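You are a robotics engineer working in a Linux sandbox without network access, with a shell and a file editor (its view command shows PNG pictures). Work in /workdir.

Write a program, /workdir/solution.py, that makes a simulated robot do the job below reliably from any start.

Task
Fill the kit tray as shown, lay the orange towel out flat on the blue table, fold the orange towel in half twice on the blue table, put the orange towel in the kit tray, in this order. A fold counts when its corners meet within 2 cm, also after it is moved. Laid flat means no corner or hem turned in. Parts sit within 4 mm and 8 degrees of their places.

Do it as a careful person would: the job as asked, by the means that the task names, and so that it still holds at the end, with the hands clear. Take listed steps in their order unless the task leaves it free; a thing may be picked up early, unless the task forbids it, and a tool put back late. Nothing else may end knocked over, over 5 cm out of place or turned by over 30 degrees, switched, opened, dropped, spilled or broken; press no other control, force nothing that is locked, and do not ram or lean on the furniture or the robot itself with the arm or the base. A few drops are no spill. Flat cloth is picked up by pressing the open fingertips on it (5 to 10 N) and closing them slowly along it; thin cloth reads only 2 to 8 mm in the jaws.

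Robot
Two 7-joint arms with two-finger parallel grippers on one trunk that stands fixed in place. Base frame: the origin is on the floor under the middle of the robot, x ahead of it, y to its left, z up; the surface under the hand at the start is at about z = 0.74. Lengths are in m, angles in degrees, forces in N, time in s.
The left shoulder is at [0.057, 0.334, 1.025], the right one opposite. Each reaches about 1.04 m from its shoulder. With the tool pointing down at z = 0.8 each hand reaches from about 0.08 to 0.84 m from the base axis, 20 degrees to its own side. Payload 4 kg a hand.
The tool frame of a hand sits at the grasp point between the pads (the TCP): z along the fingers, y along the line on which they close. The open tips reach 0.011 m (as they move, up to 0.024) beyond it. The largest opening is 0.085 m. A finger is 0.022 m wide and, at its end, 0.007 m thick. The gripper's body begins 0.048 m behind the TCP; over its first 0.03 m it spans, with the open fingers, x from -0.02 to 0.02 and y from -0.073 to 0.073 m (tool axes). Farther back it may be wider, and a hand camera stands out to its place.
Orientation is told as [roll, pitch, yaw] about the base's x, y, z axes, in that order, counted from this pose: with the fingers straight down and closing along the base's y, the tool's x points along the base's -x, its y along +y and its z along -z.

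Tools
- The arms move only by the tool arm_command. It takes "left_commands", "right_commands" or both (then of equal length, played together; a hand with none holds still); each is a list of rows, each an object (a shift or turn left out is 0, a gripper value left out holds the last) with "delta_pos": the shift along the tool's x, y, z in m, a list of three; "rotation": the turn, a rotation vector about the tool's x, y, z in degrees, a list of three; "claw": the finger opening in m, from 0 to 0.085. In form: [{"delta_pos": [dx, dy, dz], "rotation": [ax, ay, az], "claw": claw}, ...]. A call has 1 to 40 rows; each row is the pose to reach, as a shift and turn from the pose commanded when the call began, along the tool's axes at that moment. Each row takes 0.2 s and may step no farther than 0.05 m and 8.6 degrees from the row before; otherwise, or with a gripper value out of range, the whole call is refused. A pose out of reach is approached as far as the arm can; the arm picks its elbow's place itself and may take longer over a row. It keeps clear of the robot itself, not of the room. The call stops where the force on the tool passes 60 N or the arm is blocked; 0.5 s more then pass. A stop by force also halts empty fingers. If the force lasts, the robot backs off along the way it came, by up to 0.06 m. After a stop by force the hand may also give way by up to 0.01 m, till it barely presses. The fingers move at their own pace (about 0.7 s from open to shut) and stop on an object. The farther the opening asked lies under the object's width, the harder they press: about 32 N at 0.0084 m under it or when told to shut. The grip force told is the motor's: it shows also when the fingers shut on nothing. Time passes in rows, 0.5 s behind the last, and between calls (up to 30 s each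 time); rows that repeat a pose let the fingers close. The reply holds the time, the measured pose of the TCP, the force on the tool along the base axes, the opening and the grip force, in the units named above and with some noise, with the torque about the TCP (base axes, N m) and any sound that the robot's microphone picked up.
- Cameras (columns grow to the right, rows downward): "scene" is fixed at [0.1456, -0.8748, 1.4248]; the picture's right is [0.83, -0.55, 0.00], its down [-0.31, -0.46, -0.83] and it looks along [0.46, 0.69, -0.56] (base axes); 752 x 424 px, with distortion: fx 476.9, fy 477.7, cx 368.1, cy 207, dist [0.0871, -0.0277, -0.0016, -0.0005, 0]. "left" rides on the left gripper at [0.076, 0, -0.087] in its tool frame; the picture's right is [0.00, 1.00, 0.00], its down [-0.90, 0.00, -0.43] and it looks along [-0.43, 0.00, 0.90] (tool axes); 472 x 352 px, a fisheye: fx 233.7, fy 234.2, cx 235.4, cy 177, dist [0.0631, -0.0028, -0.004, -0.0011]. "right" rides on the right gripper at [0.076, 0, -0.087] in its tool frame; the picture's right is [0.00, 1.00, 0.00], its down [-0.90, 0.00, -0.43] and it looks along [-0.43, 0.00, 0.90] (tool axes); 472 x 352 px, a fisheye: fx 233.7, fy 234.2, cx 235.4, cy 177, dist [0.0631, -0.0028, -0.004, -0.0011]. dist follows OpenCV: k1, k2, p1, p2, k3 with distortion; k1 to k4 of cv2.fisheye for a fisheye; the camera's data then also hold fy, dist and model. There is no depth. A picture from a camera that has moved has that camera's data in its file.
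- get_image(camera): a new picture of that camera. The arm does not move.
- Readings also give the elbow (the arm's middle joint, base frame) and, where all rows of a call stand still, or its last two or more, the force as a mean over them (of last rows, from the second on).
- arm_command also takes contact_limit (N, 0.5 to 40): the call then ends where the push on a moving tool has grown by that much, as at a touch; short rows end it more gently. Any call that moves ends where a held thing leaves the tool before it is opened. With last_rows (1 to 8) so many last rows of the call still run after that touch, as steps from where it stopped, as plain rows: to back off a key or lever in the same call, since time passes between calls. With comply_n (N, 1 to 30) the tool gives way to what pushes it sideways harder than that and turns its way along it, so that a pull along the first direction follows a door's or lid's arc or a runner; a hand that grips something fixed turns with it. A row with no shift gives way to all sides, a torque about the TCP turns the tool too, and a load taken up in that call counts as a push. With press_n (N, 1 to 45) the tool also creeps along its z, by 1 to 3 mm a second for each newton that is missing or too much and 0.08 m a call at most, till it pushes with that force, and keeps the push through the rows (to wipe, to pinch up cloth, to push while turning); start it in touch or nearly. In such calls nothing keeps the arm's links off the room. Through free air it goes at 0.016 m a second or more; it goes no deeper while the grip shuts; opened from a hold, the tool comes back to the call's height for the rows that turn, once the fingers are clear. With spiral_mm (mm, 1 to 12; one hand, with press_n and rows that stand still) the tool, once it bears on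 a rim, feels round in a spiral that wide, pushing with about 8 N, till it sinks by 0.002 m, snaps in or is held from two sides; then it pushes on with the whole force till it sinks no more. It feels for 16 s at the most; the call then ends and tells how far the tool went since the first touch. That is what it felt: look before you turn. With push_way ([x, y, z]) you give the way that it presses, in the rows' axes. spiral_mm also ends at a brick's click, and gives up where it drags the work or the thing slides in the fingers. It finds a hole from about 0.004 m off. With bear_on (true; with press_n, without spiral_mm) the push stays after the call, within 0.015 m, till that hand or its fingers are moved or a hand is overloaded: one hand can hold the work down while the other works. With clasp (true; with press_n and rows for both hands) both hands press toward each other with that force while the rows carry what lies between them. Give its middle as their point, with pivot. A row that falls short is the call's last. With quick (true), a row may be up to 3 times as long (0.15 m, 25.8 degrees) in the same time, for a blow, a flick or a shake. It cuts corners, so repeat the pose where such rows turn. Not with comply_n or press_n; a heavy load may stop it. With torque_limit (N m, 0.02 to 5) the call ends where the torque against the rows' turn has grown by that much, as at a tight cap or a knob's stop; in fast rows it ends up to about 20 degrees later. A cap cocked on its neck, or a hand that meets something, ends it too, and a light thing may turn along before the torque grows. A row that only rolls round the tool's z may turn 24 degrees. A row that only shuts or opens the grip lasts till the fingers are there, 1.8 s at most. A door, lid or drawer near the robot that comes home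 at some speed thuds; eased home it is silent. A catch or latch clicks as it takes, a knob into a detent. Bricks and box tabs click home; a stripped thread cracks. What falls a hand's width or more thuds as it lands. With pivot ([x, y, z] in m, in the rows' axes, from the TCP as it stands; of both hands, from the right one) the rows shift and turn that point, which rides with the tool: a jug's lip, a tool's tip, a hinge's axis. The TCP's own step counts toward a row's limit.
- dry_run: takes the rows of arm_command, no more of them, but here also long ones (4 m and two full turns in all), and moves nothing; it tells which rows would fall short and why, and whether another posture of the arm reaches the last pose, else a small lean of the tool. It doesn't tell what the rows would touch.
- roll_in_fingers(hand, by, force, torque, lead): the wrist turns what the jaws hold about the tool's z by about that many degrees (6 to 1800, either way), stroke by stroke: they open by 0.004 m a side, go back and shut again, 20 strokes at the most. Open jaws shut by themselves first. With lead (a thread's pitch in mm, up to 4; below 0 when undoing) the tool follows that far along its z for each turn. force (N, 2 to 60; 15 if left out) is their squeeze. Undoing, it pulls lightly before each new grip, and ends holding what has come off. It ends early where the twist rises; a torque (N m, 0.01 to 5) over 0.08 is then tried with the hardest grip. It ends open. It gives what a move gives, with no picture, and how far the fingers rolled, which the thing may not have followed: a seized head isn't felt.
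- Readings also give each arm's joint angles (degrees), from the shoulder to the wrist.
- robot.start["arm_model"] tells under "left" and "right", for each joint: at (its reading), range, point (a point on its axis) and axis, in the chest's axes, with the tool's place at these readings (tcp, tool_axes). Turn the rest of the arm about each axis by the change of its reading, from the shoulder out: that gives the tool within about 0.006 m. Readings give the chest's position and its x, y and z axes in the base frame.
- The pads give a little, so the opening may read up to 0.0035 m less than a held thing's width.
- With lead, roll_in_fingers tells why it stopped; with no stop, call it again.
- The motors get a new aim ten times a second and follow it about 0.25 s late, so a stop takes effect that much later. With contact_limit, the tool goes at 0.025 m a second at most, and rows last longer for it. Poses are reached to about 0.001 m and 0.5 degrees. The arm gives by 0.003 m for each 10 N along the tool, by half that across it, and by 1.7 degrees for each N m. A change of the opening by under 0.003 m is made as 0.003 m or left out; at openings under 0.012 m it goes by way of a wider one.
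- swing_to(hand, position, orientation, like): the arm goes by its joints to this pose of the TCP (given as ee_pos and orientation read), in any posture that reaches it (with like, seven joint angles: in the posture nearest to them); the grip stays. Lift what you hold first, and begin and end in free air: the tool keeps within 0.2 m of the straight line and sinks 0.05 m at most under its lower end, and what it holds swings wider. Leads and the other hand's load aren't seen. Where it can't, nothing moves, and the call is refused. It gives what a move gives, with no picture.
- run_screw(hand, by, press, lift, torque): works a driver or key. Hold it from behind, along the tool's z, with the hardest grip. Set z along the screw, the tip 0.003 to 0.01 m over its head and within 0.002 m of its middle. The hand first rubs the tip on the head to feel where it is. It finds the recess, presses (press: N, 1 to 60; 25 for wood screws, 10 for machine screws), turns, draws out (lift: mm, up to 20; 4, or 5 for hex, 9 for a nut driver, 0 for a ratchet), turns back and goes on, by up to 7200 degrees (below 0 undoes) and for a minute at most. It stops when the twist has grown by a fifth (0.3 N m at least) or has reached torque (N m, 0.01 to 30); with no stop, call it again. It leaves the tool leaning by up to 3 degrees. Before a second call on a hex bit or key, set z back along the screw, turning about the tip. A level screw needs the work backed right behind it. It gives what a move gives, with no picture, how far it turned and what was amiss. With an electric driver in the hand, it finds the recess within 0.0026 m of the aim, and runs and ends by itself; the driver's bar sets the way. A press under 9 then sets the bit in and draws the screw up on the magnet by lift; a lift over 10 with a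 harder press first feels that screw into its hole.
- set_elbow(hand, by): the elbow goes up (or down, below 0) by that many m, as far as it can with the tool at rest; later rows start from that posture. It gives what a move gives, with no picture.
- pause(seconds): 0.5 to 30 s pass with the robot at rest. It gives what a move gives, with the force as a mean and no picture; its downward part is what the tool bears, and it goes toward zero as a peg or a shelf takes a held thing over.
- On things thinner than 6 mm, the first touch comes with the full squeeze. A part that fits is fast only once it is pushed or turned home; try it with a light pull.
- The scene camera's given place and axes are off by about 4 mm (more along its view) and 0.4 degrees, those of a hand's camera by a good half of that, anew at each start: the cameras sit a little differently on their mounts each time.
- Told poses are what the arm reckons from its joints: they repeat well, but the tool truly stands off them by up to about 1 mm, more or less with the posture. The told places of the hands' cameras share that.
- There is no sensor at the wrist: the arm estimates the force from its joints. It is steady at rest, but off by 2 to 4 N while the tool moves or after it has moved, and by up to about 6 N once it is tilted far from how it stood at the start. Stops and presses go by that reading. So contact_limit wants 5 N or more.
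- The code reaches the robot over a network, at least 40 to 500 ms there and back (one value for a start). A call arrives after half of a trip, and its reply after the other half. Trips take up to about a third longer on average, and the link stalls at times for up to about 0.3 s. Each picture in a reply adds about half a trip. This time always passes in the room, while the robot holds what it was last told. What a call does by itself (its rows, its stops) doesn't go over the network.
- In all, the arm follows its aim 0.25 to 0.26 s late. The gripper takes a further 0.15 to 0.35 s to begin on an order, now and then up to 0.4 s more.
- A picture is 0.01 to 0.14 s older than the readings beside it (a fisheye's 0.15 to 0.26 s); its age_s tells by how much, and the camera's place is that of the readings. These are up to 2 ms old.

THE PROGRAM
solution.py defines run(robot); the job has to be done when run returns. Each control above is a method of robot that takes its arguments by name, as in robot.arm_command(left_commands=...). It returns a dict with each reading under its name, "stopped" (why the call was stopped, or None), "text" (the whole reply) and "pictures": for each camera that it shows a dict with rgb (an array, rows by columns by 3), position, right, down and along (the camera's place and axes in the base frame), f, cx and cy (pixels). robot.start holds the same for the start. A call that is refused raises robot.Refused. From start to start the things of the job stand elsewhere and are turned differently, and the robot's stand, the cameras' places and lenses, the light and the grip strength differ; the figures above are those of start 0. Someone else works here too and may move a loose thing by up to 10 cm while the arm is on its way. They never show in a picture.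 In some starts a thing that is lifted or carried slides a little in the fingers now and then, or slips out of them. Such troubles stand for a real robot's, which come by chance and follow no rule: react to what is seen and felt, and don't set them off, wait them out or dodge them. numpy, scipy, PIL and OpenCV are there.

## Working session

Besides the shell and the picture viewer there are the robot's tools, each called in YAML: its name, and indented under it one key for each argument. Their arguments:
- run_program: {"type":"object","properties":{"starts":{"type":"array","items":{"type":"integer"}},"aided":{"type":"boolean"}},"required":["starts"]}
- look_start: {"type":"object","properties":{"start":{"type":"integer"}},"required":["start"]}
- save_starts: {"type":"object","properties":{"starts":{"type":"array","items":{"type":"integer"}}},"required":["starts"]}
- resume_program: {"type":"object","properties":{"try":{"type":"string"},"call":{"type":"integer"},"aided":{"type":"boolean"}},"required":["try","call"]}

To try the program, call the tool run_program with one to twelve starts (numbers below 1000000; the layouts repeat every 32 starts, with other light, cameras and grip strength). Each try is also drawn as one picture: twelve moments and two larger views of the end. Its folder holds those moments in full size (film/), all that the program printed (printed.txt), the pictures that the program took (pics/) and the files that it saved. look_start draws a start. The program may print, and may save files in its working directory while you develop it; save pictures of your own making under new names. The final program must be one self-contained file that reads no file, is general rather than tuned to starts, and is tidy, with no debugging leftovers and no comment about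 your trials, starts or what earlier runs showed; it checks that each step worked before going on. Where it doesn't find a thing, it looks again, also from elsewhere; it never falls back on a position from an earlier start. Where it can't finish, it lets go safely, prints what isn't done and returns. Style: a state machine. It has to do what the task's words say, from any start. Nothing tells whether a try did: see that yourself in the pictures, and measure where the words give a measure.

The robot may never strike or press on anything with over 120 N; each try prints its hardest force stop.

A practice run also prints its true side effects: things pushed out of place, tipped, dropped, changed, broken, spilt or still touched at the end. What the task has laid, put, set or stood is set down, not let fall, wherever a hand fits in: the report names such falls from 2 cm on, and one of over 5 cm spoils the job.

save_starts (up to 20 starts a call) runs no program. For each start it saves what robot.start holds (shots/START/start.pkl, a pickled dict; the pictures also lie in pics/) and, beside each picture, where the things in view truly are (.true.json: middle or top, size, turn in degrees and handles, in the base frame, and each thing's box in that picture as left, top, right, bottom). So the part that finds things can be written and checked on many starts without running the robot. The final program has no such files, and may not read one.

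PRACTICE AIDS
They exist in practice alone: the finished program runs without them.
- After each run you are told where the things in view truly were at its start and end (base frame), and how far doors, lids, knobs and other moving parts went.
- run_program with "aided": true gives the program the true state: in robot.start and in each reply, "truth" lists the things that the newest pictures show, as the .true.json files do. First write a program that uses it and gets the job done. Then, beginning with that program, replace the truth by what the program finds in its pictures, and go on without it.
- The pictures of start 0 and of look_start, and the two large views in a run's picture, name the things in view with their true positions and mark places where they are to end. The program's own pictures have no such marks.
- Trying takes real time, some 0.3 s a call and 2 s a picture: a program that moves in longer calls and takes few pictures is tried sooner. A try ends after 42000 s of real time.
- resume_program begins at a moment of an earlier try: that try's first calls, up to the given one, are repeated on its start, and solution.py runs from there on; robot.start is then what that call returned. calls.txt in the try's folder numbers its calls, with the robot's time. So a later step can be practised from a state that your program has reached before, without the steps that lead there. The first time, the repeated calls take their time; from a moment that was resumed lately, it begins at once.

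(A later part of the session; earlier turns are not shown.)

```bash
cd /workdir && cat src/c_things.py
```

```text
# ---------------------------------------------------------------- table and tray

@dataclass(frozen=True)
class Frame:
    """A level frame: its origin, and the azimuth of its x axis."""
    origin: np.ndarray
    ahead: float

    def point(self, x, y, z=TABLE_Z):
        x, y, z = (np.asarray(v, float)[..., None] for v in (x, y, z))
        return at_height(self.origin, 0) + x * unit(self.ahead) + y * unit(self.ahead + 90) + z * UP

    def coordinates(self, points):
        d = np.asarray(points) - self.origin
        return d @ unit(self.ahead), d @ unit(self.ahead + 90)

    def nudged(self, x, y, turn):
        return replace(self, origin=self.point(x, y), ahead=self.ahead + turn)


@dataclass(frozen=True)
class Table(Frame):
    """The origin is the point of the near edge that lies closest to the robot."""
    right_end: float
    left_end: float

    FREE_DEPTH = 0.39  # the card and the carton stand behind this

    def carries(self, points, margin=0.0):
        x, y = self.coordinates(points)
        return (x > margin) & (x < 0.55) & (y > self.right_end + margin) & (y < self.left_end - margin)


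def find_table(views):
    grid = Frame(np.zeros(3), 0).point(*np.mgrid[0:1.3:0.004, -1.2:1.2:0.004])
    blue = np.any([view.labels_at(grid) == TABLE for view in views], axis=0)
    points = grid[largest_blob(ndimage.binary_opening(blue, iterations=3))]
    if len(points) < 6000:
        raise Setback("the blue table is not in sight")
    outline = points[cv2.convexHull(np.float32(points[:, :2]), returnPoints=False).ravel()]
    sides = [(a, b) for a, b in itertools.combinations(outline, 2) if flat_distance(a, b) > 0.3]

    def support(side):
        normal = unit(wrap(azimuth(side[1] - side[0]) + 90, 180))
        depth = (points - side[0]) @ normal
        return np.count_nonzero(abs(depth) < 0.008) if depth.min() > -0.008 and side[0] @ normal > 0.1 else 0

    a, b = max(sides, key=support)
    ahead = wrap(azimuth(b - a) + 90, 180)
    along = outline @ unit(ahead + 90)
    return Table(unit(ahead) * (a @ unit(ahead)), ahead, along.min(), along.max())


class Tray(Frame):
    """The origin is the middle of the row of pockets."""
    FLOOR_Z, SEAT_Z, INSERT_Z, RIM_Z = 0.744, 0.748, 0.770, 0.772
    HALF_WIDTH, NEAR_END, FAR_END, WALL = 0.126, -0.282, 0.038, 0.005
    INSERT_HALF_DEPTH = 0.034

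    def pocket(self, kind):
        return self.point(0, kind.pocket_y, self.SEAT_Z)

    def surface_z(self, points):
        """The height of the tray, or of the table beside it, under these points."""
        x, y = self.coordinates(points)
        inside = np.minimum(np.minimum(x - self.NEAR_END, self.FAR_END - x), self.HALF_WIDTH - abs(y))
        return np.select([inside < 0, inside < self.WALL, x > -self.INSERT_HALF_DEPTH],
                         [TABLE_Z, self.RIM_Z, self.INSERT_Z], self.FLOOR_Z)


@lru_cache
def insert_edges():
    """Points on the edges of the light insert, and the directions toward their light side."""
    def rectangle(y, half_x, half_y, light):
        for sign in (1, -1):
            for s in np.arange(0.003 - half_y, half_y - 0.002, 0.003):
                yield sign * half_x, y + s, sign * light, 0
            for s in np.arange(0.003 - half_x, half_x - 0.002, 0.003):
                yield s, y + sign * half_y, 0, sign * light

    rows = list(rectangle(0, Tray.INSERT_HALF_DEPTH, Tray.HALF_WIDTH - 0.0035, -1))
    for kind in KIT:
        if kind.is_round:
            radius = kind.width / 2 + 0.001
            rows += [(radius * np.cos(a), kind.pocket_y + radius * np.sin(a), np.cos(a), np.sin(a))
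                     for a in np.arange(0, 2 * np.pi, 0.003 / radius)]
        else:
            rows += rectangle(kind.pocket_y, kind.length / 2 + 0.001, kind.width / 2 + 0.001, 1)
    return np.array(rows).T


def fit_tray(guess, view):
    """Lays the insert's edges over the picture. Returns the tray and the share of edges that show."""
    x, y, toward_x, toward_y = insert_edges()
    brightness = np.ascontiguousarray(view.rgb[..., 0])

    def contrast(tray, spread):
        offsets = spread * np.array([[1], [0.5], [-0.5], [-1]])
        points = tray.point(x + offsets * toward_x, y + offsets * toward_y, Tray.INSERT_Z)
        rise = [0.5, 0.5, -0.5, -0.5] @ view.sample(brightness, points)
        return np.tanh(3 * rise) * (view.labels_at(points) != UNSEEN).all(0)

    tray = guess
    for spread in (0.006, 0.002):
        best, _ = climb(lambda d: contrast(tray.nudged(*d), spread).sum(), [0, 0, 0],
                        [spread / 2, spread / 2, 300 * spread], 4)
        tray = tray.nudged(*best)
    return tray, np.mean(contrast(tray, 0.003) > 0.25)


def calibrate(tray, views):
    """How the camera sits off on its mount (a shift and a turn, in tool axes), from
    pictures of the insert taken with the hand turned different ways."""
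    x, y, toward_x, toward_y = insert_edges()
    offsets = np.linspace(-0.003, 0.003, 13)[:, None]
    sightings = []
    for view in views:
        seen, _ = fit_tray(tray, view)
        points = seen.point(x + offsets * toward_x, y + offsets * toward_y, Tray.INSERT_Z)
        rise = np.diff(view.sample(np.ascontiguousarray(view.rgb[..., 0]), points), axis=0)
        weight = np.maximum(rise, 0) ** 2 + 1e-9
        edge = (weight * (offsets[1:] + offsets[:-1]) / 2).sum(0) / weight.sum(0)
        clear = (rise.sum(0) > 0.12) & (view.labels_at(points) != UNSEEN).all(0)
        if clear.mean() < 0.5:
            raise Setback("the tray's pockets do not show clearly")
        pixels = view.project(seen.point(x + edge * toward_x, y + edge * toward_y, Tray.INSERT_Z))
        sightings.append((view, pixels, clear))

    scale = np.array([0.002] * 3 + [0.2] * 3 + [0.02, 0.02, 5])

    def misfit(unknowns):
        mount_error, nudge = np.split(unknowns * scale, [6])
        misses = [3 * unknowns]
        for view, pixels, clear in sightings:
            a, b = tray.nudged(*nudge).coordinates(view.remounted(mount_error).on_plane(pixels, Tray.INSERT_Z))
            misses.append(1000 * ((a - x) * toward_x + (b - y) * toward_y)[clear])
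        return np.concatenate(misses)

    fit = least_squares(misfit, np.zeros(9))
    if fit.fun.std() > 0.9 or abs(fit.x[:6]).max() > 4:
        raise Setback("the pictures of the tray do not agree")
    return (fit.x * scale)[:6]


def find_tray(table, views):
    """Searches the table for the insert's pattern of light and dark."""
    cell = 0.003
    x, y = np.mgrid[0.1:0.55:cell, table.right_end - 0.05:table.left_end:cell]
    grid = table.point(x, y, Tray.INSERT_Z)
    edge_x, edge_y, toward_x, toward_y = insert_edges()
    found = []
    for view in views:
        picture = view.sample(np.minimum(view.rgb[..., 0], view.rgb[..., 2]), grid)
        matches = []
        for turn in range(-24, 25, 3):
            stencil = np.zeros((71, 101), np.float32)
            for sign in (1, -1):
                spots = Frame(np.zeros(3), turn).point(edge_x + 0.004 * sign * toward_x,
                                                       edge_y + 0.004 * sign * toward_y)
                np.add.at(stencil, tuple(np.round(spots[:, :2] / cell + [35, 50]).astype(int).T), sign)
            match = cv2.filter2D(picture, -1, stencil)
            matches.append((match.max(), turn, grid.reshape(-1, 3)[match.argmax()]))
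        _, turn, middle = max(matches, key=lambda m: m[0])
        found.append(fit_tray(Tray(middle, table.ahead + turn), view))
    tray, share = max(found, key=lambda f: f[1])
    return tray if share > 0.4 else None


# ---------------------------------------------------------------- the kit's parts

def rings(*profile):
    """Points of a solid of revolution, from (radius, height) pairs."""
    return np.array([r * unit(a) + z * UP for r, z in profile for a in range(0, 360, 15)])


@dataclass(frozen=True, eq=False)
class Kind:
    """A part of the kit; its own z runs from the foot to the cap."""
    name: str
    width: float
    length: float
    height: float
    grip_height: float
    pocket_y: float
    body_colour: int
    body: np.ndarray
    cap_colour: int
    cap: np.ndarray
    labelled: bool = False
    give: float = 0.0015  # how much less than its width it reads in the jaws

    @property
    def is_round(self):
        return self.width == self.length


# In the order of the card's steps.
KIT = [
    Kind("gloss bottle", 0.038, 0.038, 0.117, 0.069, 0.0974,
         PURPLE, rings((0.018, 0), (0.019, 0.002), (0.019, 0.045), (0.019, 0.088), (0.0103, 0.098)),
         DARK, rings((0.0103, 0.098), (0.0103, 0.117)), labelled=True),
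    Kind("rain repellent bottle", 0.032, 0.032, 0.086, 0.046, 0.0494,
         BLUE, rings((0.015, 0), (0.016, 0.002), (0.016, 0.03), (0.016, 0.061), (0.0098, 0.070)),
         DARK, rings((0.0098, 0.070), (0.0098, 0.086)), labelled=True),
    Kind("scent vial", 0.022, 0.022, 0.066, 0.046, 0.0086,
         GREEN, rings((0.0105, 0), (0.0105, 0.047)), LIGHT, rings((0.0105, 0.047), (0.0095, 0.066))),
    Kind("wax pot", 0.052, 0.052, 0.048, 0.042, -0.0433,
         YELLOW, rings((0.0255, 0), (0.0255, 0.036)), DARK, rings((0.025, 0.036), (0.025, 0.048))),
    Kind("applicator block", 0.028, 0.042, 0.052, 0.044, -0.0993,
         RED, box_points((-0.014, 0.014), (-0.021, 0.021), (0, 0.042), 0.02),
         DARK, box_points((-0.013, 0.013), (-0.020, 0.020), (0.042, 0.052), 0.02), give=0.005),
]


@dataclass(frozen=True)
class Part:
    kind: Kind
    middle: np.ndarray
    axes: np.ndarray
    is_seated: bool = False

    def place(self, points):
        """From the part's own frame into the base frame."""
        return self.middle + (points - UP * self.kind.height / 2) @ self.axes.T

    @property
    def points(self):
        return self.place(np.vstack([self.kind.body, self.kind.cap]))

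    def contains_any(self, points):
        own = (points - self.middle) @ self.axes + UP * self.kind.height / 2
        return any(((own > solid.min(0)) & (own < solid.max(0))).all(1).any()
                   for solid in (self.kind.body, self.kind.cap))

    @property
    def lean(self):
        return np.degrees(np.arccos(np.clip(self.axes[2, 2], -1, 1)))

    def moved(self, x, y, z=0.0, turn=0.0, tip=0.0):
        """Shifted, turned about the upright, and tipped farther the way that it leans."""
        hinge = unit(azimuth(self.axes[:, 2]) + 90)
        rotation = cv2.Rodrigues(UP * np.radians(turn))[0] @ cv2.Rodrigues(hinge * np.radians(tip))[0]
        return replace(self, middle=self.middle + [x, y, z], axes=rotation @ self.axes)


def seated(kind, tray):
    """The part as it stands in its pocket."""
    axes = Rotation.from_euler("z", tray.ahead + 90, degrees=True).as_matrix()
    return Part(kind, tray.pocket(kind) + UP * kind.height / 2, axes, is_seated=True)


class Match:
    """Tells how well a part in a given pose agrees with the colours in one picture."""
    ZOOM = 3

    def __init__(self, kind, view):
        self.view = view
        body, cap = np.full((2, ORANGE + 1), -0.4, np.float32)
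        body[[GREY, LIGHT, BLUISH]] = (0, 0.4, 0.5) if kind.labelled else (-0.5, -0.8, -0.2)
        cap[[DARK, GREY, LIGHT, BLUISH]] = (0.8, 0.5, -0.2, 0.1) if kind.cap_colour == DARK else (-0.4, 0.3, 0.8, 0.1)
        body[[TABLE, kind.body_colour]], cap[[TABLE, kind.body_colour]] = (-1, 1), -1
        body[[UNSEEN, OTHER]] = cap[[UNSEEN, OTHER]] = 0
        layers = body[view.labels], cap[view.labels], np.float32(view.labels == kind.body_colour)
        self.body, self.cap, self.own = (cv2.resize(layer, None, fx=self.ZOOM, fy=self.ZOOM) for layer in layers)

    def tally(self, part):
        """Of the pixels that the part covers: their worth, their number, and the number in its own colour."""
        floor = [-np.inf, -np.inf, Tray.INSERT_Z if part.is_seated else 0]
        solids = [np.maximum(part.place(solid), floor) for solid in (part.kind.body, part.kind.cap)]
        outlines = [(self.view.project(solid) + 0.5) * self.ZOOM - 0.5 for solid in solids]
        size = self.body.shape[::-1]
        low = np.clip(np.vstack(outlines).min(0) - 1, 0, size).astype(int)
        high = np.clip(np.vstack(outlines).max(0) + 2, 0, size).astype(int)
        if (high <= low).any():
            return 0.0, 0, 0.0
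        canvas = np.zeros((high - low)[::-1], np.uint8)
        cap_in_front = (self.view.position - solids[1][0]) @ part.axes[:, 2] > 0
        for piece in (0, 1) if cap_in_front else (1, 0):
            convex_fill(canvas, outlines[piece] - low, piece + 1)
        window = np.s_[low[1]:high[1], low[0]:high[0]]
        body, cap = canvas == 1, canvas == 2
        worth = self.body[window][body].sum() + self.cap[window][cap].sum()
        return worth, np.count_nonzero(canvas), self.own[window][canvas > 0].sum()

    def score(self, part):
        return self.tally(part)[0]

    def quality(self, part):
        worth, count, _ = self.tally(part)
        return worth / max(count, 200)


def resting_turns(kind):
    """The ways in which the part can rest: on its foot, on a side, on its cap."""
    spins = [0] if kind.is_round else [0, 90]
    turns = [0] if kind.is_round else range(0, 180, 30)
    leans = (0, 180) if kind.height < 2 * kind.width else (0,)
    angles = [(turn, lean, 0) for lean in leans for turn in turns]
    angles += [(turn, 90, spin) for turn in range(0, 360, 30) for spin in spins]
    return Rotation.from_euler("ZYZ", angles, degrees=True).as_matrix()


def refine(part, matches, step=0.004, free=False):
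    """Shifts and turns the part to its best agreement; free lets it also rise and tip."""
    turn = 0 if part.kind.is_round and abs(part.axes[2, 2]) > 0.999 else 8
    best, _ = climb(lambda d: sum(match.score(part.moved(*d)) for match in matches),
                    np.zeros(5), [step, step, step * free, turn, 8 * free], 5)
    return part.moved(*best)


def find_part(kind, views, table, tray):
    """The pose that explains the pictures best, or None."""
    matches = [Match(kind, view) for view in views]
    sightings = []
    for view in views:
        _, _, stats, centroids = cv2.connectedComponentsWithStats(np.uint8(view.labels == kind.body_colour))
        blobs = [(area, pixel) for area, pixel in zip(stats[1:, cv2.CC_STAT_AREA], centroids[1:])
                 if area > 6 and table.carries(view.on_plane(pixel, TABLE_Z + 0.03), -0.03)]
        sightings += [(view, pixel) for _, pixel in sorted(blobs, key=lambda blob: -blob[0])[:3]]
    guesses = {}
    for (number, (view, pixel)), axes in itertools.product(enumerate(sightings), resting_turns(kind)):
        part = Part(kind, np.zeros(3), axes)
        body, bottom = part.place(UP * kind.body[:, 2].max() / 2), part.points[:, 2].min()
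        for level in (TABLE_Z, Tray.FLOOR_Z, Tray.INSERT_Z):
            guess = part.moved(*view.on_plane(pixel, level + body[2] - bottom) - body)
            if level == TABLE_Z or abs(tray.surface_z(guess.middle) - level) < 0.003:
                score = sum(match.score(guess) for match in matches)
                guesses.setdefault((number, round(part.lean), level), []).append((score, guess))
    leaders = sorted((max(group, key=lambda g: g[0]) for group in guesses.values()), key=lambda g: -g[0])
    leaders = [guess for _, guess in leaders]
    fits = [refine(guess, matches) for stance in (0, 90, 180)
            for guess in [guess for guess in leaders if round(guess.lean) == stance][:3]]
    if not fits:
        return None
    if not kind.is_round:
        fits += [refine(part.moved(0, 0, 0, turn), matches) for part in fits for turn in (60, 120)]

    def evidence(part):
        worth, _, own = np.sum([match.tally(part) for match in matches], axis=0)
        return min(worth, 6 * own) * (1.1 if part.lean < 1 else 1) * (1.25 if part.is_seated else 1)

    in_pocket = refine(seated(kind, tray), matches, step=0.002)
    if flat_distance(in_pocket.middle, tray.pocket(kind)) < 0.012:
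        fits.append(in_pocket)
    part = max(fits, key=evidence)
    if part.lean > 1 and len(views) > 1:
        propped = refine(part, matches, free=True)
        if evidence(propped) > 1.1 * evidence(part) and propped.points[:, 2].min() > TABLE_Z - 0.004:
            part = propped
    return part if max(match.quality(part) for match in matches) > 0.2 else None
```

```bash
cd /workdir && cat src/d_plan.py src/e_towel.py
```

```text
# ---------------------------------------------------------------- planning the parts' moves

class Terrain:
    """The heights of all that stands on the table."""
    CELL, CORNER, SHAPE = 0.002, np.array([-0.2, -1.0]), (450, 1000)
    CROWDING = ((0.0, np.inf), (0.002, 4.0), (0.004, 2.2), (0.008, 1.2), (0.014, 0.5))  # gap, cost

    def __init__(self, table, tray, parts, heaps):
        self.table = table
        x, y = np.indices(self.SHAPE) * self.CELL + self.CORNER[:, None, None]
        behind, beside = x - Table.FREE_DEPTH, y - table.coordinates(tray.origin)[1]
        card = np.clip(2.5 * behind, 0, 0.27) * (beside < 0.29)
        carton = 0.125 * (behind > 0.06) * (beside < 0.64)
        covered = cv2.fillPoly(np.zeros(self.SHAPE, np.uint8), [self._cells(heap)[:, ::-1] for heap in heaps], 1)
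        depth = cv2.distanceTransform(covered, cv2.DIST_L2, 3) * self.CELL
        heap = covered * np.minimum(0.02 + 0.8 * depth, 0.08)
        heights = np.maximum(tray.surface_z(table.point(x, y)), TABLE_Z + np.max([card, carton, heap], axis=0))
        for part in parts:
            for solid in (part.place(part.kind.body), part.place(part.kind.cap)):
                tiers = np.zeros(self.SHAPE)
                for level in np.unique(solid[:, 2].round(3)):
                    convex_fill(tiers, self._cells(solid[solid[:, 2] > level - 0.001])[:, ::-1], level)
                heights = np.maximum(heights, tiers)
        self._swollen = {0: np.float32(heights)}

    def _cells(self, points):
        cells = (np.stack(self.table.coordinates(points), -1) - self.CORNER) / self.CELL
        return np.clip(np.round(cells), 0, np.subtract(self.SHAPE, 1)).astype(np.int32)

    def height(self, points, margin):
        """The greatest height within the margin around each point."""
        reach = round(margin / self.CELL)
        if reach not in self._swollen:
            disc = cv2.getStructuringElement(cv2.MORPH_ELLIPSE, (2 * reach + 1,) * 2)
            self._swollen[reach] = cv2.dilate(self._swollen[0], disc)
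        cells = self._cells(points)
        return self._swollen[reach][cells[..., 0], cells[..., 1]]

    def overlap(self, points, margin):
        """How far the points would have to rise to be clear."""
        return (self.height(points, margin) - points[:, 2]).max()

    def awkwardness(self, hand, pose, opening):
        """The cost of lowering the hand into this pose; infinite where it can't be done."""
        if not (in_reach(hand, pose) and in_reach(hand, pose.shifted(0.1 * UP))):
            return np.inf
        points = pose.p + hand_points(opening) @ pose.axes.T
        crowding = next((cost for margin, cost in self.CROWDING if self.overlap(points, margin) > -0.002), 0.0)
        return crowding + (pose.tilt / 35) ** 2 + (wrist_turn(hand, pose) / 110) ** 2

    def free_spots(self, radius):
        spots = self.table.point(*np.mgrid[0.07:0.34:0.025, -0.9:0.9:0.025]).reshape(-1, 3)
        return spots[self.table.carries(spots, 0.06) & (self.height(spots, radius) < TABLE_Z + 0.002)]


@dataclass(frozen=True)
class Grasp:
    """A way to hold a part: the hand's pose with the part where it now is."""
    hand: str
    pose: Pose
    part: Part
    play: float = 0.022  # how much wider than the part the fingers open
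    cost: float = 0.0

    @property
    def span(self):
        across_width = abs(self.part.axes[:, 0] @ self.pose.axes[:, 1]) > 0.7
        return self.part.kind.width if across_width else self.part.kind.length

    @property
    def opening(self):
        return self.span + self.play

    def is_held_at(self, width):
        return abs(width - self.span + self.part.kind.give) < 0.004

    def carried_to(self, pose):
        """Where the part is once the hand has gone to that pose."""
        turn = pose.axes @ self.pose.axes.T
        return Part(self.part.kind, pose.p + turn @ (self.part.middle - self.pose.p), turn @ self.part.axes)

    def pitch(self):
        """How far the part leans toward the camera; as much more tilt stands it up."""
        axis = self.part.axes[:, 2]
        return np.degrees(np.arctan2(axis @ unit(self.pose.head), axis[2]))

    def setting_on(self, spot, head, tilt):
        """The pose that rests the part on the spot."""
        pose = Pose(self.pose.p, head, tilt)
        part = self.carried_to(pose)
        return pose.shifted(spot - at_height(part.middle, part.points[:, 2].min()))


@dataclass(frozen=True)
class Transfer:
    grasp: Grasp
    place: Pose
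    cost: float
    into_pocket: bool = False


POCKET_PLAY = 0.004  # how far the fingers must at least open among the seated parts
NUDGE_OPENING = 0.008
LEAST_TILT, MOST_TILT = -36, 66


def grasps_of(part, terrain):
    kind = part.kind
    if abs(part.lean - 90) < 75:
        heads, tilts = azimuth(part.axes[:, 2]) + np.array([0, 180]), (-35, -25, 0, 15, 30, 45, 55, 62)
        levels = kind.grip_height, kind.height / 2, 0.014
    else:
        heads = azimuth(part.axes[:, 0]) + np.arange(0, 360, 15 if kind.is_round else 90)
        tilts = (0, 10, 20, 30, 40, 50, 60) if part.lean < 90 else (-35, -28, 0, 25, 55, 62)
        levels = [kind.grip_height if part.lean < 90 else kind.height - kind.grip_height]
    bites = [bite for bite in (0.015, 0.009, 0.003) if bite + kind.height - kind.grip_height > 0.010]

    def ways(hand, head, tilt, level, bite):
        for play in (0.022, 0.009):
            pose = Pose.of_tips(part.place(UP * level), wrap(head), tilt, width=kind.width)
            grasp = Grasp(hand, pose.shifted(bite * pose.axes[:, 2]), part, play)
            cost = terrain.awkwardness(hand, grasp.pose, grasp.opening)
            if cost < np.inf and not part.contains_any(grasp.pose.p + hand_points(grasp.opening) @ pose.axes.T):
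                yield replace(grasp, cost=cost + 100 * (0.015 - bite) + 150 * (0.022 - play))

    found = [cheapest(ways(*way)) for way in itertools.product(HANDS, heads, tilts, levels, bites)]
    return sorted(filter(None, found), key=lambda grasp: grasp.cost)


def cheapest(options):
    return min((o for o in options if o and o.cost < np.inf), key=lambda o: o.cost, default=None)


def unlike(grasps):
    """The cheapest of the grasps that hold the part the same way."""
    kept = {}
    for grasp in grasps:
        depth = round(np.linalg.norm(grasp.pose.p - grasp.part.place(np.zeros(3))), 3)
        kept.setdefault((grasp.hand, grasp.span, depth, round(grasp.pose.tilt + grasp.pitch())), grasp)
    return list(kept.values())


def plan_insertion(grasps, tray, terrain):
    def options(grasp):
        kind, tilt = grasp.part.kind, grasp.pose.tilt + grasp.pitch()
        squared = 0 if grasp.span == kind.width else 90
        for turn in range(0, 360, 15 if kind.is_round else 180) if LEAST_TILT < tilt < MOST_TILT else ():
            place = grasp.setting_on(tray.pocket(kind), wrap(tray.ahead + squared + turn), tilt)
            cost = terrain.awkwardness(grasp.hand, place, grasp.span + POCKET_PLAY)
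            yield Transfer(grasp, place, grasp.cost + cost, into_pocket=True)

    return cheapest(option for grasp in unlike(grasps) for option in options(grasp))


def plan_set_down(grasp, tilt, spots, terrain, turns=range(-120, 121, 30)):
    """The best way to rest the part, with the hand at this tilt, on the first spot that allows it."""
    for spot in spots if LEAST_TILT < tilt < MOST_TILT else ():
        places = [grasp.setting_on(spot, azimuth(spot - SHOULDER[grasp.hand]) + turn, tilt) for turn in turns]
        best = cheapest(Transfer(grasp, place, grasp.cost + terrain.awkwardness(grasp.hand, place, grasp.opening))
                        for place in places)
        if best:
            return best
    return None


def nearest(spots, point, count):
    return spots[np.argsort(np.linalg.norm(spots - point, axis=1))[:count]]


def plan_handover(grasps, tray, terrain):
    """Moves the part to a spot from where a hand can take it on to its pocket."""
    part = grasps[0].part
    spots = terrain.free_spots(part.kind.length / 2 + 0.035)
    stretch = [np.linalg.norm((spots - SHOULDER[hand])[:, :2], axis=1) for hand in HANDS]
    spots = spots[np.argsort(np.max(stretch, axis=0))[:24:4]]
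    options = []
    for grasp, spot in itertools.product(unlike(grasps)[:3], spots):
        for turns in [range(-120, 121, 30)] if part.kind.is_round else [(-30,), (30,), (90,)]:
            first = plan_set_down(grasp, grasp.pose.tilt + grasp.pitch(), [spot], terrain, turns)
            second = first and plan_insertion(grasps_of(grasp.carried_to(first.place), terrain), tray, terrain)
            if second:
                options.append(replace(first, cost=first.cost + second.cost))
        if len(options) >= 3:
            break
    return cheapest(options)


def plan_righting(grasps, terrain):
    """Stands a fallen part up, or else lays it so that this can be done next."""
    part = grasps[0].part
    spots = terrain.free_spots(0.06)
    handy = nearest(spots, terrain.table.point(0.12, 0.0), 12)
    choices = np.vstack([nearest(spots, part.middle, 6), handy])
    if part.lean > 135:
        return cheapest(plan_set_down(grasp, grasp.pose.tilt + by, choices, terrain)
                        for grasp in unlike(grasps) for by in (90, -90))
    standing = cheapest(plan_set_down(grasp, grasp.pose.tilt + grasp.pitch(), choices, terrain) for grasp in grasps)
    return standing or cheapest(
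        plan_set_down(grasp, grasp.pose.tilt + grasp.pitch() - 90 * np.sign(grasp.pitch()), handy, terrain,
                      (-30, 0, 30) if grasp.pitch() < 0 else (-120, 120)) for grasp in grasps)


def plan_transfer(part, tray, terrain):
    """The next move on the part's way into its pocket, or None."""
    grasps = grasps_of(part, terrain)
    if not grasps:
        return None
    if part.lean > 15:
        return plan_righting(grasps, terrain)
    direct = plan_insertion(grasps, tray, terrain)
    if direct and direct.cost < 3:
        return direct
    handover = plan_handover(grasps, tray, terrain)
    return cheapest([direct, handover and replace(handover, cost=handover.cost + 1)])


def plan_nudge(part, terrain):
    """Rolls or slides a hemmed-in part toward open ground, under the fingertips."""
    rolls = part.kind.is_round and abs(part.lean - 90) < 30
    ways = azimuth(part.axes[:, 2]) + np.array([90, -90]) if rolls else np.arange(0, 360, 45)
    crest = at_height(part.middle, part.points[:, 2].max())
    handy = terrain.table.point(0.15, 0.0)
    options = []
    for way, hand, turn, tilt, lead in itertools.product(ways, HANDS, (0, 90, 180, 270), (0, 15, 30), (-0.006, 0.003)):
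        if terrain.overlap(part.points + 0.012 * unit(way), 0.0) > 0.006:
            continue
        hemmed = np.mean(terrain.height(part.points + 0.02 * unit(way), 0.02) > part.points[:, 2].min() + 0.008)
        start = Pose.of_tips(crest + lead * unit(way), wrap(way + turn), tilt, width=NUDGE_OPENING)
        end = start.shifted((0.018 - 2 * lead) * unit(way))
        cost = sum(terrain.awkwardness(hand, pose, NUDGE_OPENING) for pose in (start, end))
        cost += 40 * hemmed + 100 * flat_distance(part.middle + 0.01 * unit(way), handy) + 100 * lead
        options.append(Transfer(Grasp(hand, start, part), end, cost))
    return cheapest(options)


def lowest_route(start, goal, hand, tilt, radius, terrain):
    """A way over the table that goes round things rather than over them."""
    table = terrain.table
    spots = table.point(*np.mgrid[0:0.47:0.01, -0.9:0.9:0.01])
    stretch = np.linalg.norm((spots - SHOULDER[hand])[..., :2], axis=-1)
    ends = [flat_distance(end, SHOULDER[hand]) for end in (start, goal)]
    closest, farthest = min(0.3 + WRIST_BEHIND_TCP * np.sin(np.radians(tilt)), *ends), max(0.68, *ends)
    toll = (1 + 150 * (terrain.height(spots, radius) - TABLE_Z) + 3 * ~table.carries(spots, 0.06)
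            + 10 * ~table.carries(spots, 0.025) + 100 * ((stretch < closest) | (stretch > farthest))).ravel()
    spots = spots.reshape(-1, 3)
    a, b = cKDTree(spots).query_pairs(0.023, output_type="ndarray").T
    roads = csr_matrix(((toll[a] + toll[b]) * np.linalg.norm(spots[a] - spots[b], axis=1), (a, b)), (len(spots),) * 2)
    first, last = (np.linalg.norm((spots - end)[:, :2], axis=1).argmin() for end in (start, goal))
    _, onward = dijkstra(roads, directed=False, indices=last, return_predecessors=True)
    route = [first]
    while route[-1] != last:
        route.append(onward[route[-1]])
    return np.vstack([at_height(start, TABLE_Z), spots[route[1:-1]], at_height(goal, TABLE_Z)])


def carry_path(grasp, start, end, terrain, clearance=0.011):
    """Poses that take the part from above one pose to above the other, close over what is below it."""
    hand, kind = grasp.hand, grasp.part.kind
    route = lowest_route(start.p, end.p, hand, max(start.tilt, end.tilt), kind.length / 2 + 0.02, terrain)
    travelled = np.r_[0, np.cumsum(np.linalg.norm(np.diff(route, axis=0), axis=1) + 1e-6)]
    turns = wrist_turn(hand, start), wrist_turn(hand, end)
    count = int(max(travelled[-1] / 0.018, np.hypot(turns[1] - turns[0], end.tilt - start.tilt) / 5)) + 2
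    poses, heights = [], []
    for share in np.linspace(0, 1, count):
        p = np.array([np.interp(share * travelled[-1], travelled, column) for column in route.T])
        for easing in np.linspace(1, 0, 21):
            head = azimuth(p - SHOULDER[hand]) + easing * np.interp(share, (0, 1), turns)
            pose = Pose(at_height(p, start.p[2] + 0.04), head, np.interp(share, (0, 1), (start.tilt, end.tilt)))
            if in_reach(hand, pose):
                break
        load = np.vstack([pose.p + hand_points(grasp.span) @ pose.axes.T, grasp.carried_to(pose).points])
        poses.append(pose)
        rise = terrain.overlap(load, 0.008)
        hurdle = load[:, 2].min() + rise - TABLE_Z
        heights.append(pose.p[2] + rise + clearance + min(hurdle, 0.04) * (0.2 if grasp.part.lean < 15 else 0.7))
    heights = ndimage.maximum_filter1d(heights, 3)
    return [replace(pose, p=at_height(pose.p, z)) for pose, z in zip(poses, heights)]



# ---------------------------------------------------------------- seeing the towel

TOWEL_SIDE, LAYER = 0.35, 0.006


@dataclass(frozen=True)
class Corner:
    """A point of the towel's outline where two fairly straight edges meet."""
    index: int
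    point: np.ndarray
    inward: float
    angle: float
    bluntness: float  # how far the cloth ends short of where the edges would meet
    waviness: float

    @property
    def doubt(self):
        """Small for a true corner that lies flat."""
        return abs(self.angle - 90) / 20 + self.bluntness / 0.008 + self.waviness / 0.002


class Towel:
    """The towel's outline on the table, counterclockwise in even steps."""
    STEP = 0.002

    def __init__(self, table, views, z=TABLE_Z + LAYER / 2):
        self.ahead, cell = table.ahead, 0.001
        grid = table.point(*np.mgrid[0.003:0.445:cell, table.right_end + 0.03:table.left_end:cell], z)
        redness = []
        for view in views:
            red, _, blue = cv2.split(view.rgb)
            ratio = view.sample((red - blue) / (red + blue + 0.1), grid)
            redness.append(np.where(view.labels_at(grid) == UNSEEN, np.nan, ratio))
        mask = largest_blob(ndimage.binary_opening(np.fmin.reduce(redness) > 0.1, iterations=2))
        self.area = ndimage.binary_fill_holes(mask).sum() * cell ** 2
        if self.area < 0.008:
            raise Setback("the towel is not in sight")
        contours, _ = cv2.findContours(np.uint8(mask), cv2.RETR_EXTERNAL, cv2.CHAIN_APPROX_NONE)
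        columns, rows = contours[0][:, 0].T
        line = ndimage.gaussian_filter1d(grid[rows, columns], 1.5, axis=0, mode="wrap")
        run = np.r_[0, np.cumsum(np.linalg.norm(np.diff(line, axis=0), axis=1))]
        self.outline = np.stack([np.interp(np.arange(0, run[-1], self.STEP), run, v) for v in line.T], 1)

    def stretch(self, index, start, end):
        """The outline between two distances from one of its points."""
        steps = np.linspace(start, end, round(abs(end - start) / self.STEP) + 1) / self.STEP
        return self.outline[(index + np.round(steps).astype(int)) % len(self.outline)]

    def index_near(self, point):
        return np.linalg.norm((self.outline - point)[:, :2], axis=1).argmin()

    def edge_near(self, point):
        return at_height(self.stretch(self.index_near(point), -0.012, 0.012).mean(0), TABLE_Z)

    def corner_near(self, point):
        return min((corner.point for corner in self.corners), key=lambda corner: flat_distance(corner, point))

    @cached_property
    def corners(self):
        before, after = (np.roll(self.outline, by, axis=0) - self.outline for by in (14, -14))
        bend = np.degrees(np.arctan2(np.cross(after, before)[:, 2], (after * before).sum(1))) % 360
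        sharpest = (bend == ndimage.minimum_filter1d(bend, 25, mode="wrap")) & (bend < 150)
        return [self._corner(index) for index in np.flatnonzero(sharpest)]

    def _corner(self, index):
        legs = [self.stretch(index, 0.012 * way, 0.056 * way) for way in (1, -1)]
        ways = [azimuth(leg[-8:].mean(0) - leg[:8].mean(0)) for leg in legs]
        normals = np.array([unit(ways[0] - 90), unit(ways[1] + 90)])
        angle = (ways[1] - ways[0]) % 360
        inward = ways[0] + angle / 2
        offsets = [leg @ normal for leg, normal in zip(legs, normals)]
        meeting = np.linalg.lstsq(normals, np.mean(offsets, axis=1), rcond=None)[0]
        tip = self.outline[index]
        bluntness = flat_distance(meeting, tip)
        point = meeting if bluntness < 0.008 else tip - 0.004 * unit(inward)
        return Corner(index, at_height(point, TABLE_Z), wrap(inward), angle, bluntness, np.std(offsets, axis=1).max())

    @cached_property
    def box(self):
        """The corners of the smallest rectangle round the towel: near left, near right, far right, far left."""
        points = np.array([at_height(p, TABLE_Z) for p in cv2.boxPoints(cv2.minAreaRect(np.float32(self.outline[:, :2])))])
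        return points[np.argsort([(azimuth(p - points.mean(0)) - self.ahead - 90) % 360 for p in points])]

    @property
    def size(self):
        """Along the table and across it."""
        return flat_distance(*self.box[:2]), flat_distance(*self.box[1:3])

    @cached_property
    def outermost(self):
        """The corners nearest to those of the box."""
        return [self._corner(self.index_near(point)) for point in self.box]

    @property
    def is_flat(self):
        tips = self.outline[[corner.index for corner in self.outermost]]
        sides, diagonals = (np.linalg.norm(tips - np.roll(tips, by, axis=0), axis=1) for by in (1, 2))
        log("FLAT?", np.int32(sides * 1e3), np.int32(diagonals[:2] * 1e3), np.round([c.doubt for c in self.outermost], 1))
        return (self.area > 0.95 * TOWEL_SIDE ** 2 and sides.min() > 0.94 * TOWEL_SIDE
                and diagonals.min() > 1.33 * TOWEL_SIDE and max(corner.doubt for corner in self.outermost) < 1.9)

    def hem_doubt(self, first, second):
        """Small where the outline from one corner on to the other looks like one whole hem."""
        length = (second.index - first.index) % len(self.outline) * self.STEP
        return (first.doubt + second.doubt + min(abs(length - TOWEL_SIDE + 0.005) / 0.02, 4)
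                + max(0.0, flat_distance(first.point, second.point) - TOWEL_SIDE - 0.01) / 0.02)


# ---------------------------------------------------------------- planning the towel's moves

@dataclass(frozen=True)
class Pinch:
    """Fingers astride the towel's edge: one on the table beside it, the other on the cloth."""
    hand: str
    edge: np.ndarray
    inward: float
    head: float
    opening: float = 0.048
    gap: float = 0.008  # between the outer finger and the edge
    slope: float = 3.0  # of the line from the outer fingertip up to the inner one

    @classmethod
    def of_corner(cls, hand, corner):
        return cls(hand, corner.point, corner.inward, wrap(corner.inward + 90 * SIDE[hand]))

    @property
    def middle(self):
        return at_height(self.edge, TABLE_Z) + (self.opening / 2 - self.gap) * unit(self.inward)

    @cached_property
    def pose(self):
        """With the lowest edge of the fingertips on the table; None if it is out of reach."""
        roll = self.slope * np.sign(wrap(self.inward - self.head))
        for tilt in (0, 6, 12, -12, 18, 24, -24, 30, 36, 42):
            lowest = 0.011 * (np.sin(np.radians(abs(tilt))) * UP + np.clip(tilt / 30, -0.6, 0.6) * unit(self.head))
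            lowest += np.sin(np.radians(self.slope)) * (self.opening / 2 + 0.007) * UP
            pose = Pose.of_tips(self.middle + lowest, self.head, tilt, roll, self.opening)
            if in_reach(self.hand, pose) and in_reach(self.hand, pose.shifted(0.1 * UP)):
                return pose
        return None

    def on_top(self):
        """Both fingers on the cloth, which takes up the top layer alone."""
        return replace(self, opening=0.04, gap=-0.018, slope=0.0)

    def is_possible(self, terrain):
        if not self.pose:
            return False
        points = self.pose.p + hand_points(self.opening) @ self.pose.axes.T
        return terrain.overlap(points, 0.004) < 0.006


def reaching(hand, tips, head):
    """The pose with the shut fingertips at a point, leaning no more than the arm's reach asks.
    A plain tilt is preferred, as it keeps both fingertips level."""
    upright, away = Pose.of_tips(tips, wrap(head)), azimuth(tips - SHOULDER[hand])
    for lean in sorted(range(-60, 104, 4), key=abs):
        for pose in upright.leaning(head, np.clip(lean, -32, 32)), upright.leaning(away, lean / 1.5):
            if in_reach(hand, pose):
                return pose
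    raise Setback(f"the {hand} hand cannot take the towel there")


def plan_hem(towel, terrain, prefer_near):
    """Pinches for the two corners most likely to end one hem and whether it is the near one, or None."""
    options = []
    for first, second in itertools.permutations(towel.corners, 2):
        inward = wrap(azimuth(second.point - first.point) + 90 - towel.ahead)
        is_near = abs(inward) < 90
        doubt = towel.hem_doubt(first, second)
        pinches = [Pinch.of_corner(*choice) for choice in zip(HANDS, (first, second) if is_near else (second, first))]
        if (doubt < 9 and abs(wrap(inward, 180)) < 50 and flat_distance(first.point, second.point) > 0.22
                and all(pinch.is_possible(terrain) for pinch in pinches)):
            options.append((doubt + 2 * (is_near != prefer_near), pinches, is_near))
    log("HEM", sorted((round(float(o[0]), 1), bool(o[2])) for o in options)[:2])
    return min(options, key=lambda option: option[0])[1:] if options else None


def plan_single_pinch(towel, terrain):
    """A pinch of the clearest corner that a hand gets at, or else of the middle."""
    middle = Corner(0, towel.outline.mean(0), towel.ahead + 90, 180, 0, 0)
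    for corner in [*sorted(towel.corners, key=lambda corner: corner.doubt), middle]:
        hands = sorted(HANDS, key=lambda hand: flat_distance(corner.point, SHOULDER[hand]))
        for hand in hands:
            bearing = azimuth(corner.point - SHOULDER[hand])
            pinch = Pinch(hand, corner.point, corner.inward, bearing + wrap(corner.inward + 90 - bearing, 180))
            if pinch.is_possible(terrain):
                return pinch
    raise Setback("no hand gets at the towel")
```

```bash
cd /workdir && cat src/z_debug.py src/z_trial.py build.sh dev/dg.py dev/off.py; ls runs/042_start37 runs/042_start38; ls runs | tail -14; df -h . | tail -1
```

```text
# ---- development only
import builtins, pickle, time as _time
_LOG = open('log.txt', 'w')
def log(*a): builtins.print(*a, file=_LOG, flush=True)
np.set_printoptions(precision=4, suppress=True, linewidth=200)
class Spy:
    def __init__(s, robot):
        s.r = robot; s.start = robot.start; s.Refused = robot.Refused; s.n = 0; s.truth = {}; s.truths = {}; s.note(robot.start)
    def note(s, r):
        for t in r.get('truth') or []:
            s.truth[t['name'] + ('_top' if 'top' in t else '')] = t
        if r.get('pictures'):
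            pass
    def __getattr__(s, name):
        def call(**kw):
            try: r = getattr(s.r, name)(**kw)
            except s.r.Refused as e:
                log('   REFUSED', name, e); raise
            s.n += 1; s.note(r)
            if name == 'get_image': log('   #%d pic %s' % (s.n, kw['camera']))
            elif 'time' in r:
                hs = [h for h in HANDS if h + '_commands' in kw or kw.get('hand') == h]
                ex = [l for l in r['text'].split('\n') if not l.startswith(('left_', 'right_', 'chest', 'time', 'truth', 'left joints', 'right joints'))]
                o = {k: v for k, v in kw.items() if not k.endswith('_commands') and k not in ('hand', 'position', 'orientation', 'like', 'push_way')}
                for h in hs:
                    log('   #%d %.1f' % (s.n, r['time']), h[0], r[h + '_ee_pos'], r[h + '_orientation'], 'F', r[h + '_contact_force'], 'w', r[h + '_width'], r[h + '_grasp_force'], 'q', [round(q) for q in r[h + '_joint angles']], o or '', ex or '')
            return r
        return call
Pose.__repr__ = lambda s: '<%.3f %.3f %.3f h%.0f t%.0f r%.0f>' % (*s.p, s.head, s.tilt, s.roll)
def check_tray(job, share):
    t = job.robot.robot.truth.get('kit tray_top')
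    if t: log('TRAY share %.2f' % share, ((job.tray.origin - t['top'] - .157 * unit(t['yaw'] + 90))[:2] * 1e3).round(1), '%.1f' % (job.tray.ahead - t['yaw'] - 90))
def check_part(job, part, tag):
    t = job.robot.robot.truth.get(part.kind.name)
    if t: log('PART', part.kind.name[:5], tag, ((part.middle - t['centre']) * 1e3).round(1), 'lean %.0f/%.0f' % (part.lean, t['tilt']), '' if part.kind.is_round else 'yaw %.0f' % wrap(azimuth(part.axes[:, 0]) - t['yaw'], 180))
    else: log('PART', part.kind.name[:5], tag, part.middle, 'lean %.0f' % part.lean)
def check_held(job):
    if job.robot.robot.truth:
        job.robot.view(job.held.hand); check_part(job, job.held.carried_to(job.robot.pose(job.held.hand)), 'held')
_SHOTS = {}
_view = Robot.view
def _spy_view(s, hand, *a, **k):
    v = _view(s, hand, *a, **k); p = v.pose
    _SHOTS[s.robot.n] = dict(hand=hand, pose=(p.p, p.head, p.tilt, p.roll), width=v.width, mount=s.mount_error.get(hand, np.zeros(6)), truth=dict(s.robot.truth))
    pickle.dump(_SHOTS, open('views.pkl', 'wb'))
    return v
Robot.view = _spy_view
def check_towel(job, layers):
    t = job.robot.robot.truth.get('orange towel'); tw = job.towel
    log('TABLE', *job.table.origin[:2], job.table.ahead, job.lane)
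    head = 'TOWEL%d area %.2f size %.0f %.0f' % (layers, tw.area / .35**2, *np.multiply(tw.size, 1e3))
    if not t: return log(head)
    c = np.array(t['own_corners']); side = np.linalg.norm(c - np.roll(c, -1, 0), axis=1)
    if layers == 1:
        job.order = [np.linalg.norm(c - p, axis=1).argmin() for p in tw.box]
        return log(head, 'open %.2f top %.0f' % (t['lies_open'], 1e3 * (t['top_z'] - .74)), 'sides', np.int32(side * 1e3))
    c = c[job.order][::-1]; f = azimuth(tw.box[0] - tw.box[1]) - 90 - 90 * (layers == 5)
    off = lambda i, j: '(%.0f %.0f)' % tuple(1e3 * np.array(Frame(c[j], f).coordinates(c[i])))
    if layers == 2: log(head, 'L', off(3, 0), 'R', off(2, 1), 'top %.0f' % (1e3 * (t['top_z'] - .74)))
    else: log(head, off(3, 0), off(2, 0), off(1, 0), 'MAX %.0f' % (1e3 * max(flat_distance(a, b) for a in c for b in c)), 'z', np.int32(1e3 * (c[[0, 3, 2, 1], 2] - .74)))
def check_glance(job, hand, layers, seen, expected):
    t = job.robot.robot.truth.get('orange towel'); f = lambda v: '(%.0f %.0f)' % tuple(v[:2] * 1e3)
    extra = ''
    if t and layers == 1: extra = 'true' + f(np.array(t['own_corners'])[job.order][3 - HANDS.index(hand)] - seen)
    log('GLANCE', hand[0], f(seen - expected), extra)
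Job.snap = lambda *a: None
class Trial(Job):
    cycles = looks = 0
    def finish(s):
        s.cycles += 1; s.OPEN4 = (.078, .062)[s.cycles % 2]
        return s.undo_both_folds if s.cycles < 2 else Job.finish(s)
    def inspect_towel(s):
        s.looks += 1
        return Job.inspect_towel(s) if s.looks < 9 else None
cat src/[a-z]_*.py > solution.py; python3 -m py_compile solution.py
# dg.py pattern -> compact digest of the towel stages
import sys,glob,re
for d in sorted(glob.glob('runs/'+sys.argv[1])):
    out='\n'+d[5:]; n=0
    for l in open(d+'/log.txt'):
        l=l.strip(); w=l.split()
        if l.startswith('TOWEL1'): out+='\n %d: %s'%(n,w[2])+(' t'+w[9] if len(w)>9 else ''); n+=1; a=float(w[2])
        elif l.startswith('FLAT?') and a>.8: out+=' '+re.sub(r'\s+',' ',l[6:].split(']')[0])+']'
        elif l.startswith('GRIP'): out+=' g'+'/'.join('%.0f'%(1e4*x) for x in eval(l[5:]))
        elif l.startswith('HEM'): out+=' '+','.join('%.1f%s'%(x,'FN'[y]) for x,y in eval(l[4:]))
        elif l.startswith('GAP'): out+=' >%.0f/%.0f'%(1e4*float(w[2]),1e4*float(w[3]))
        elif l.startswith('SETBACK'): out+=' !'+l[8:60]
        elif re.match('STATE (trail|undo|nudge)',l): out+=' '+w[1][:6]
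        elif re.match('TOWEL[245]',l): out+=('\n   ' if l[5]!='4' else ' | ')+'T'+l[5]+' '+re.sub(r' z \[.*| top.*','',' '.join(w[4:]))
        elif re.match('SEEN|DONE|NOT|Traceback',l): out+=' '+l[:60]
    print(out,end='')
print()
import sys,glob,json,re,pickle,os
sys.path.insert(0,'dev')
for _f in sorted(glob.glob('src/[a-y]_*.py')): exec(compile(open(_f).read(),_f,'exec'))
import cam; from data import frames
np.set_printoptions(precision=4,suppress=True,linewidth=200)
def state(f,k):
    h=f[:-4].split('_')[-1]; last=None
    for l in open(os.path.dirname(f)+'/../log.txt'):
        m=re.match(r'\s+#(\d+) [\d.]+ (\w) (\[.*?\]) (\[.*?\]) F .*? w ([-\d.]+)',l)
        if m and int(m[1])<k and m[2]==h[0]: last=m
    y,r,t=Rotation.from_euler('xyz',eval(last[4]),degrees=True).as_euler('ZXY',degrees=True)
    return Pose(np.array(eval(last[3])),wrap(y-180),t,-r),float(last[5])
def view(f,k): return View(cam.load(f),*state(f,k))
PAL=np.uint8([[0,0,0],[255,0,255],[230,190,150],[70,70,70],[255,255,255],[200,0,130],[255,0,0],[0,170,0],[0,255,255],[0,0,255],[0,140,255]])
def bgr(v): return np.clip(v.rgb[:,:,::-1]*255,0,255).astype(np.uint8).copy()
def tile(ims,cols,out='view/a.png'):
    H=max(i.shape[0] for i in ims);W=max(i.shape[1] for i in ims)
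    ims=[np.pad(i,((0,H-i.shape[0]),(0,W-i.shape[1]),(0,0))) for i in ims]
    while len(ims)%cols: ims.append(ims[0]*0)
    cv2.imwrite(out,np.vstack([np.hstack(ims[i:i+cols]) for i in range(0,len(ims),cols)]))
from pic import pic
PAL=np.uint8([[0,0,0],[255,0,255],[230,190,150],[50,50,50],[130,130,130],[255,255,255],[255,160,160],[200,0,130],[255,0,0],[0,170,0],[0,255,255],[0,0,255],[0,140,255]])
@lru_cache
def _shots(run): return pickle.load(open(glob.glob(f'runs/{run}')[0]+'/views.pkl','rb'))
def shot(run,n):
    s=_shots(run)[n]
    return View(cam.load(pic(run,n)),Pose(*s['pose']),s['width']).remounted(s['mount']),s['truth']
def tagged(pattern,tag):
    for d in sorted(glob.glob(f'runs/{pattern}')):
        n=None
        for l in open(d+'/log.txt'):
            if (m:=re.match(r'\s+#(\d+) pic [lr]',l)): n=int(m[1])
            elif re.search(tag,l): yield os.path.basename(d),n,l.strip()
def true_part(k,T):
    t=T[k.name]; return Part(k,np.array(t['centre']),np.eye(3)).moved(0,0,0,t['yaw'])
def draw_part(im,v,part,z=1,col=(0,255,0)):
    for s in (part.kind.body,part.kind.cap):
        cv2.polylines(im,[cv2.convexHull(np.int32(((v.project(part.place(s))+.5)*z-.5)*16))],True,col,1,cv2.LINE_AA,4)
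runs/042_start37:
calls.txt
film.png
log.txt
printed.txt
solution.py
views.pkl

runs/042_start38:
calls.txt
film.png
log.txt
printed.txt
solution.py
views.pkl
041_start50
041_start51
042_start33
042_start35
042_start36
042_start37
042_start38
042_start39
042_start40
042_start42
042_start43
042_start44
042_start50
042_start51
/dev/vda        252G  1.7G   80G   3% /
```

```bash
cd /workdir && grep -v '^   #' runs/042_start37/log.txt | grep -v '^STATE' | tail -60 | cut -c1-130
```

```text
PLAN right <0.546 -0.149 0.788 h15 t10 r0> <0.749 -0.394 0.796 h-62 t10 r0> 0.4394233203384478 True
PART wax p again q0.62 [ 2.  -0.2  0. ] lean 0/0 
CARRY 22 [0.011 0.05  0.049 0.016 0.016 0.016 0.047 0.049]
SETBACK a move ended early (stopped in row 18 (right hand): the held thing left the tool; the commanded pose is now the measured o
TRAY share 0.79 [-0.3  1.2] 0.7
PART wax p survey [ -3.3 -10.8  -4. ] lean 0/0 
PART appli survey [ 0.2 -3.1  0. ] lean 0/0 yaw 2
PART wax p close [ 23.1 -21.7  -2.5] lean 90/0 
PLAN right <0.650 -0.362 0.771 h-42 t-25 r0> <0.643 -0.549 0.784 h10 t65 r0> 4.162147596884503 False
PART wax p again q0.58 [ 39.6 -41.7  -2.5] lean 90/0 
SETBACK the wax pot has moved
TRAY share 0.78 [-0.2  1. ] 0.6
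PART wax p survey [-4.8 -6.1  0. ] lean 0/0 
PART appli survey [-0.5 -2.8  0. ] lean 0/0 yaw -1
PART wax p close [50.8 -2.6 17.5] lean 25/0 
PLAN right <0.670 -0.329 0.808 h6 t0 r0> <0.669 -0.149 0.787 h17 t25 r0> 0.5131904130422142 False
PART wax p again q0.65 [ 79.8 -10.4  17.5] lean 25/0 
SETBACK the wax pot has moved
TRAY share 0.78 [-0.2  0.6] 0.6
PART wax p survey [-4.5 -5.9  0. ] lean 0/0 
PART appli survey [-1.3 -3.4 -0. ] lean 0/0 yaw 1
PART wax p close [53.4 -3.  30.2] lean 22/0 
PLAN right <0.672 -0.330 0.821 h4 t0 r0> <0.669 -0.149 0.787 h17 t22 r0> 0.3961655222997111 False
PART wax p again q0.61 [ 82.1 -12.8  30.2] lean 22/0 
SETBACK the wax pot has moved
TRAY share 0.79 [-0.4  1.4] 0.6
PART wax p survey [ -4.1 -10.7  -4. ] lean 0/0 
PART appli survey [ 0.8 -3.5  0. ] lean 0/0 yaw -0
PART wax p close [ 23.4 -22.2  -2.5] lean 90/0 
PLAN right <0.651 -0.363 0.771 h-42 t-25 r0> <0.643 -0.549 0.784 h10 t65 r0> 4.161868922930916 False
PART wax p again q0.57 [ 39.4 -42.2  -2.5] lean 90/0 
SETBACK the wax pot has moved
TRAY share 0.78 [0.  1.1] 0.7
PART wax p survey [-4.  -5.9  0. ] lean 0/0 
PART appli survey [ 0.5 -3.1  0. ] lean 0/0 yaw 1
PART wax p close [ 24.  -20.3  -2.5] lean 90/0 
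PLAN right <0.651 -0.361 0.771 h-41 t-25 r0> <0.641 -0.147 0.784 h-12 t65 r0> 4.156787913163476 False
PART wax p again q0.57 [ 38.7 -43.1  -2.5] lean 90/0 
SETBACK the wax pot has moved
TRAY share 0.78 [0.  0.8] 0.6
PART wax p survey [-3.9 -6.5  0. ] lean 0/0 
PART appli survey [-1.5 -3.5  0. ] lean 0/0 yaw -0
PART wax p close [53.6 -2.2 46.7] lean 18/0 
PLAN right <0.671 -0.329 0.838 h3 t0 r0> <0.670 -0.148 0.787 h17 t18 r0> 0.26501556342621857 False
PART wax p again q0.59 [86.1 16.1 46.7] lean 18/0 
SETBACK the wax pot has moved
TRAY share 0.79 [-0.2  1.5] 0.7
PART wax p survey [ -3.1 -11.3  -4. ] lean 0/0 
PART appli survey [ 0.9 -3.2  0. ] lean 0/0 yaw 1
PART wax p close [52.5 -5.  23.7] lean 23/0 
PLAN right <0.672 -0.332 0.814 h2 t0 r0> <0.669 -0.149 0.787 h17 t23 r0> 0.43197473911054285 False
PART wax p again q0.64 [ 80.  -16.2  23.7] lean 23/0 
SETBACK the wax pot has moved
TRAY share 0.80 [0.  0.8] 0.6
PART wax p survey [-3.2 -5.4  0. ] lean 0/0 
PART appli survey [ 0.2 -3.6  0. ] lean 0/0 yaw -0
PART wax p close [53.7 -1.9 57. ] lean 16/0 
PLAN right <0.671 -0.328 0.848 h9 t0 r0> <0.670 -0.148 0.787 h17 t16 r0> 0.22814546300895558 False
PART wax p again q0.61 [87.7 40.7 57. ] lean 16/0 
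SETBACK the wax pot has moved
```

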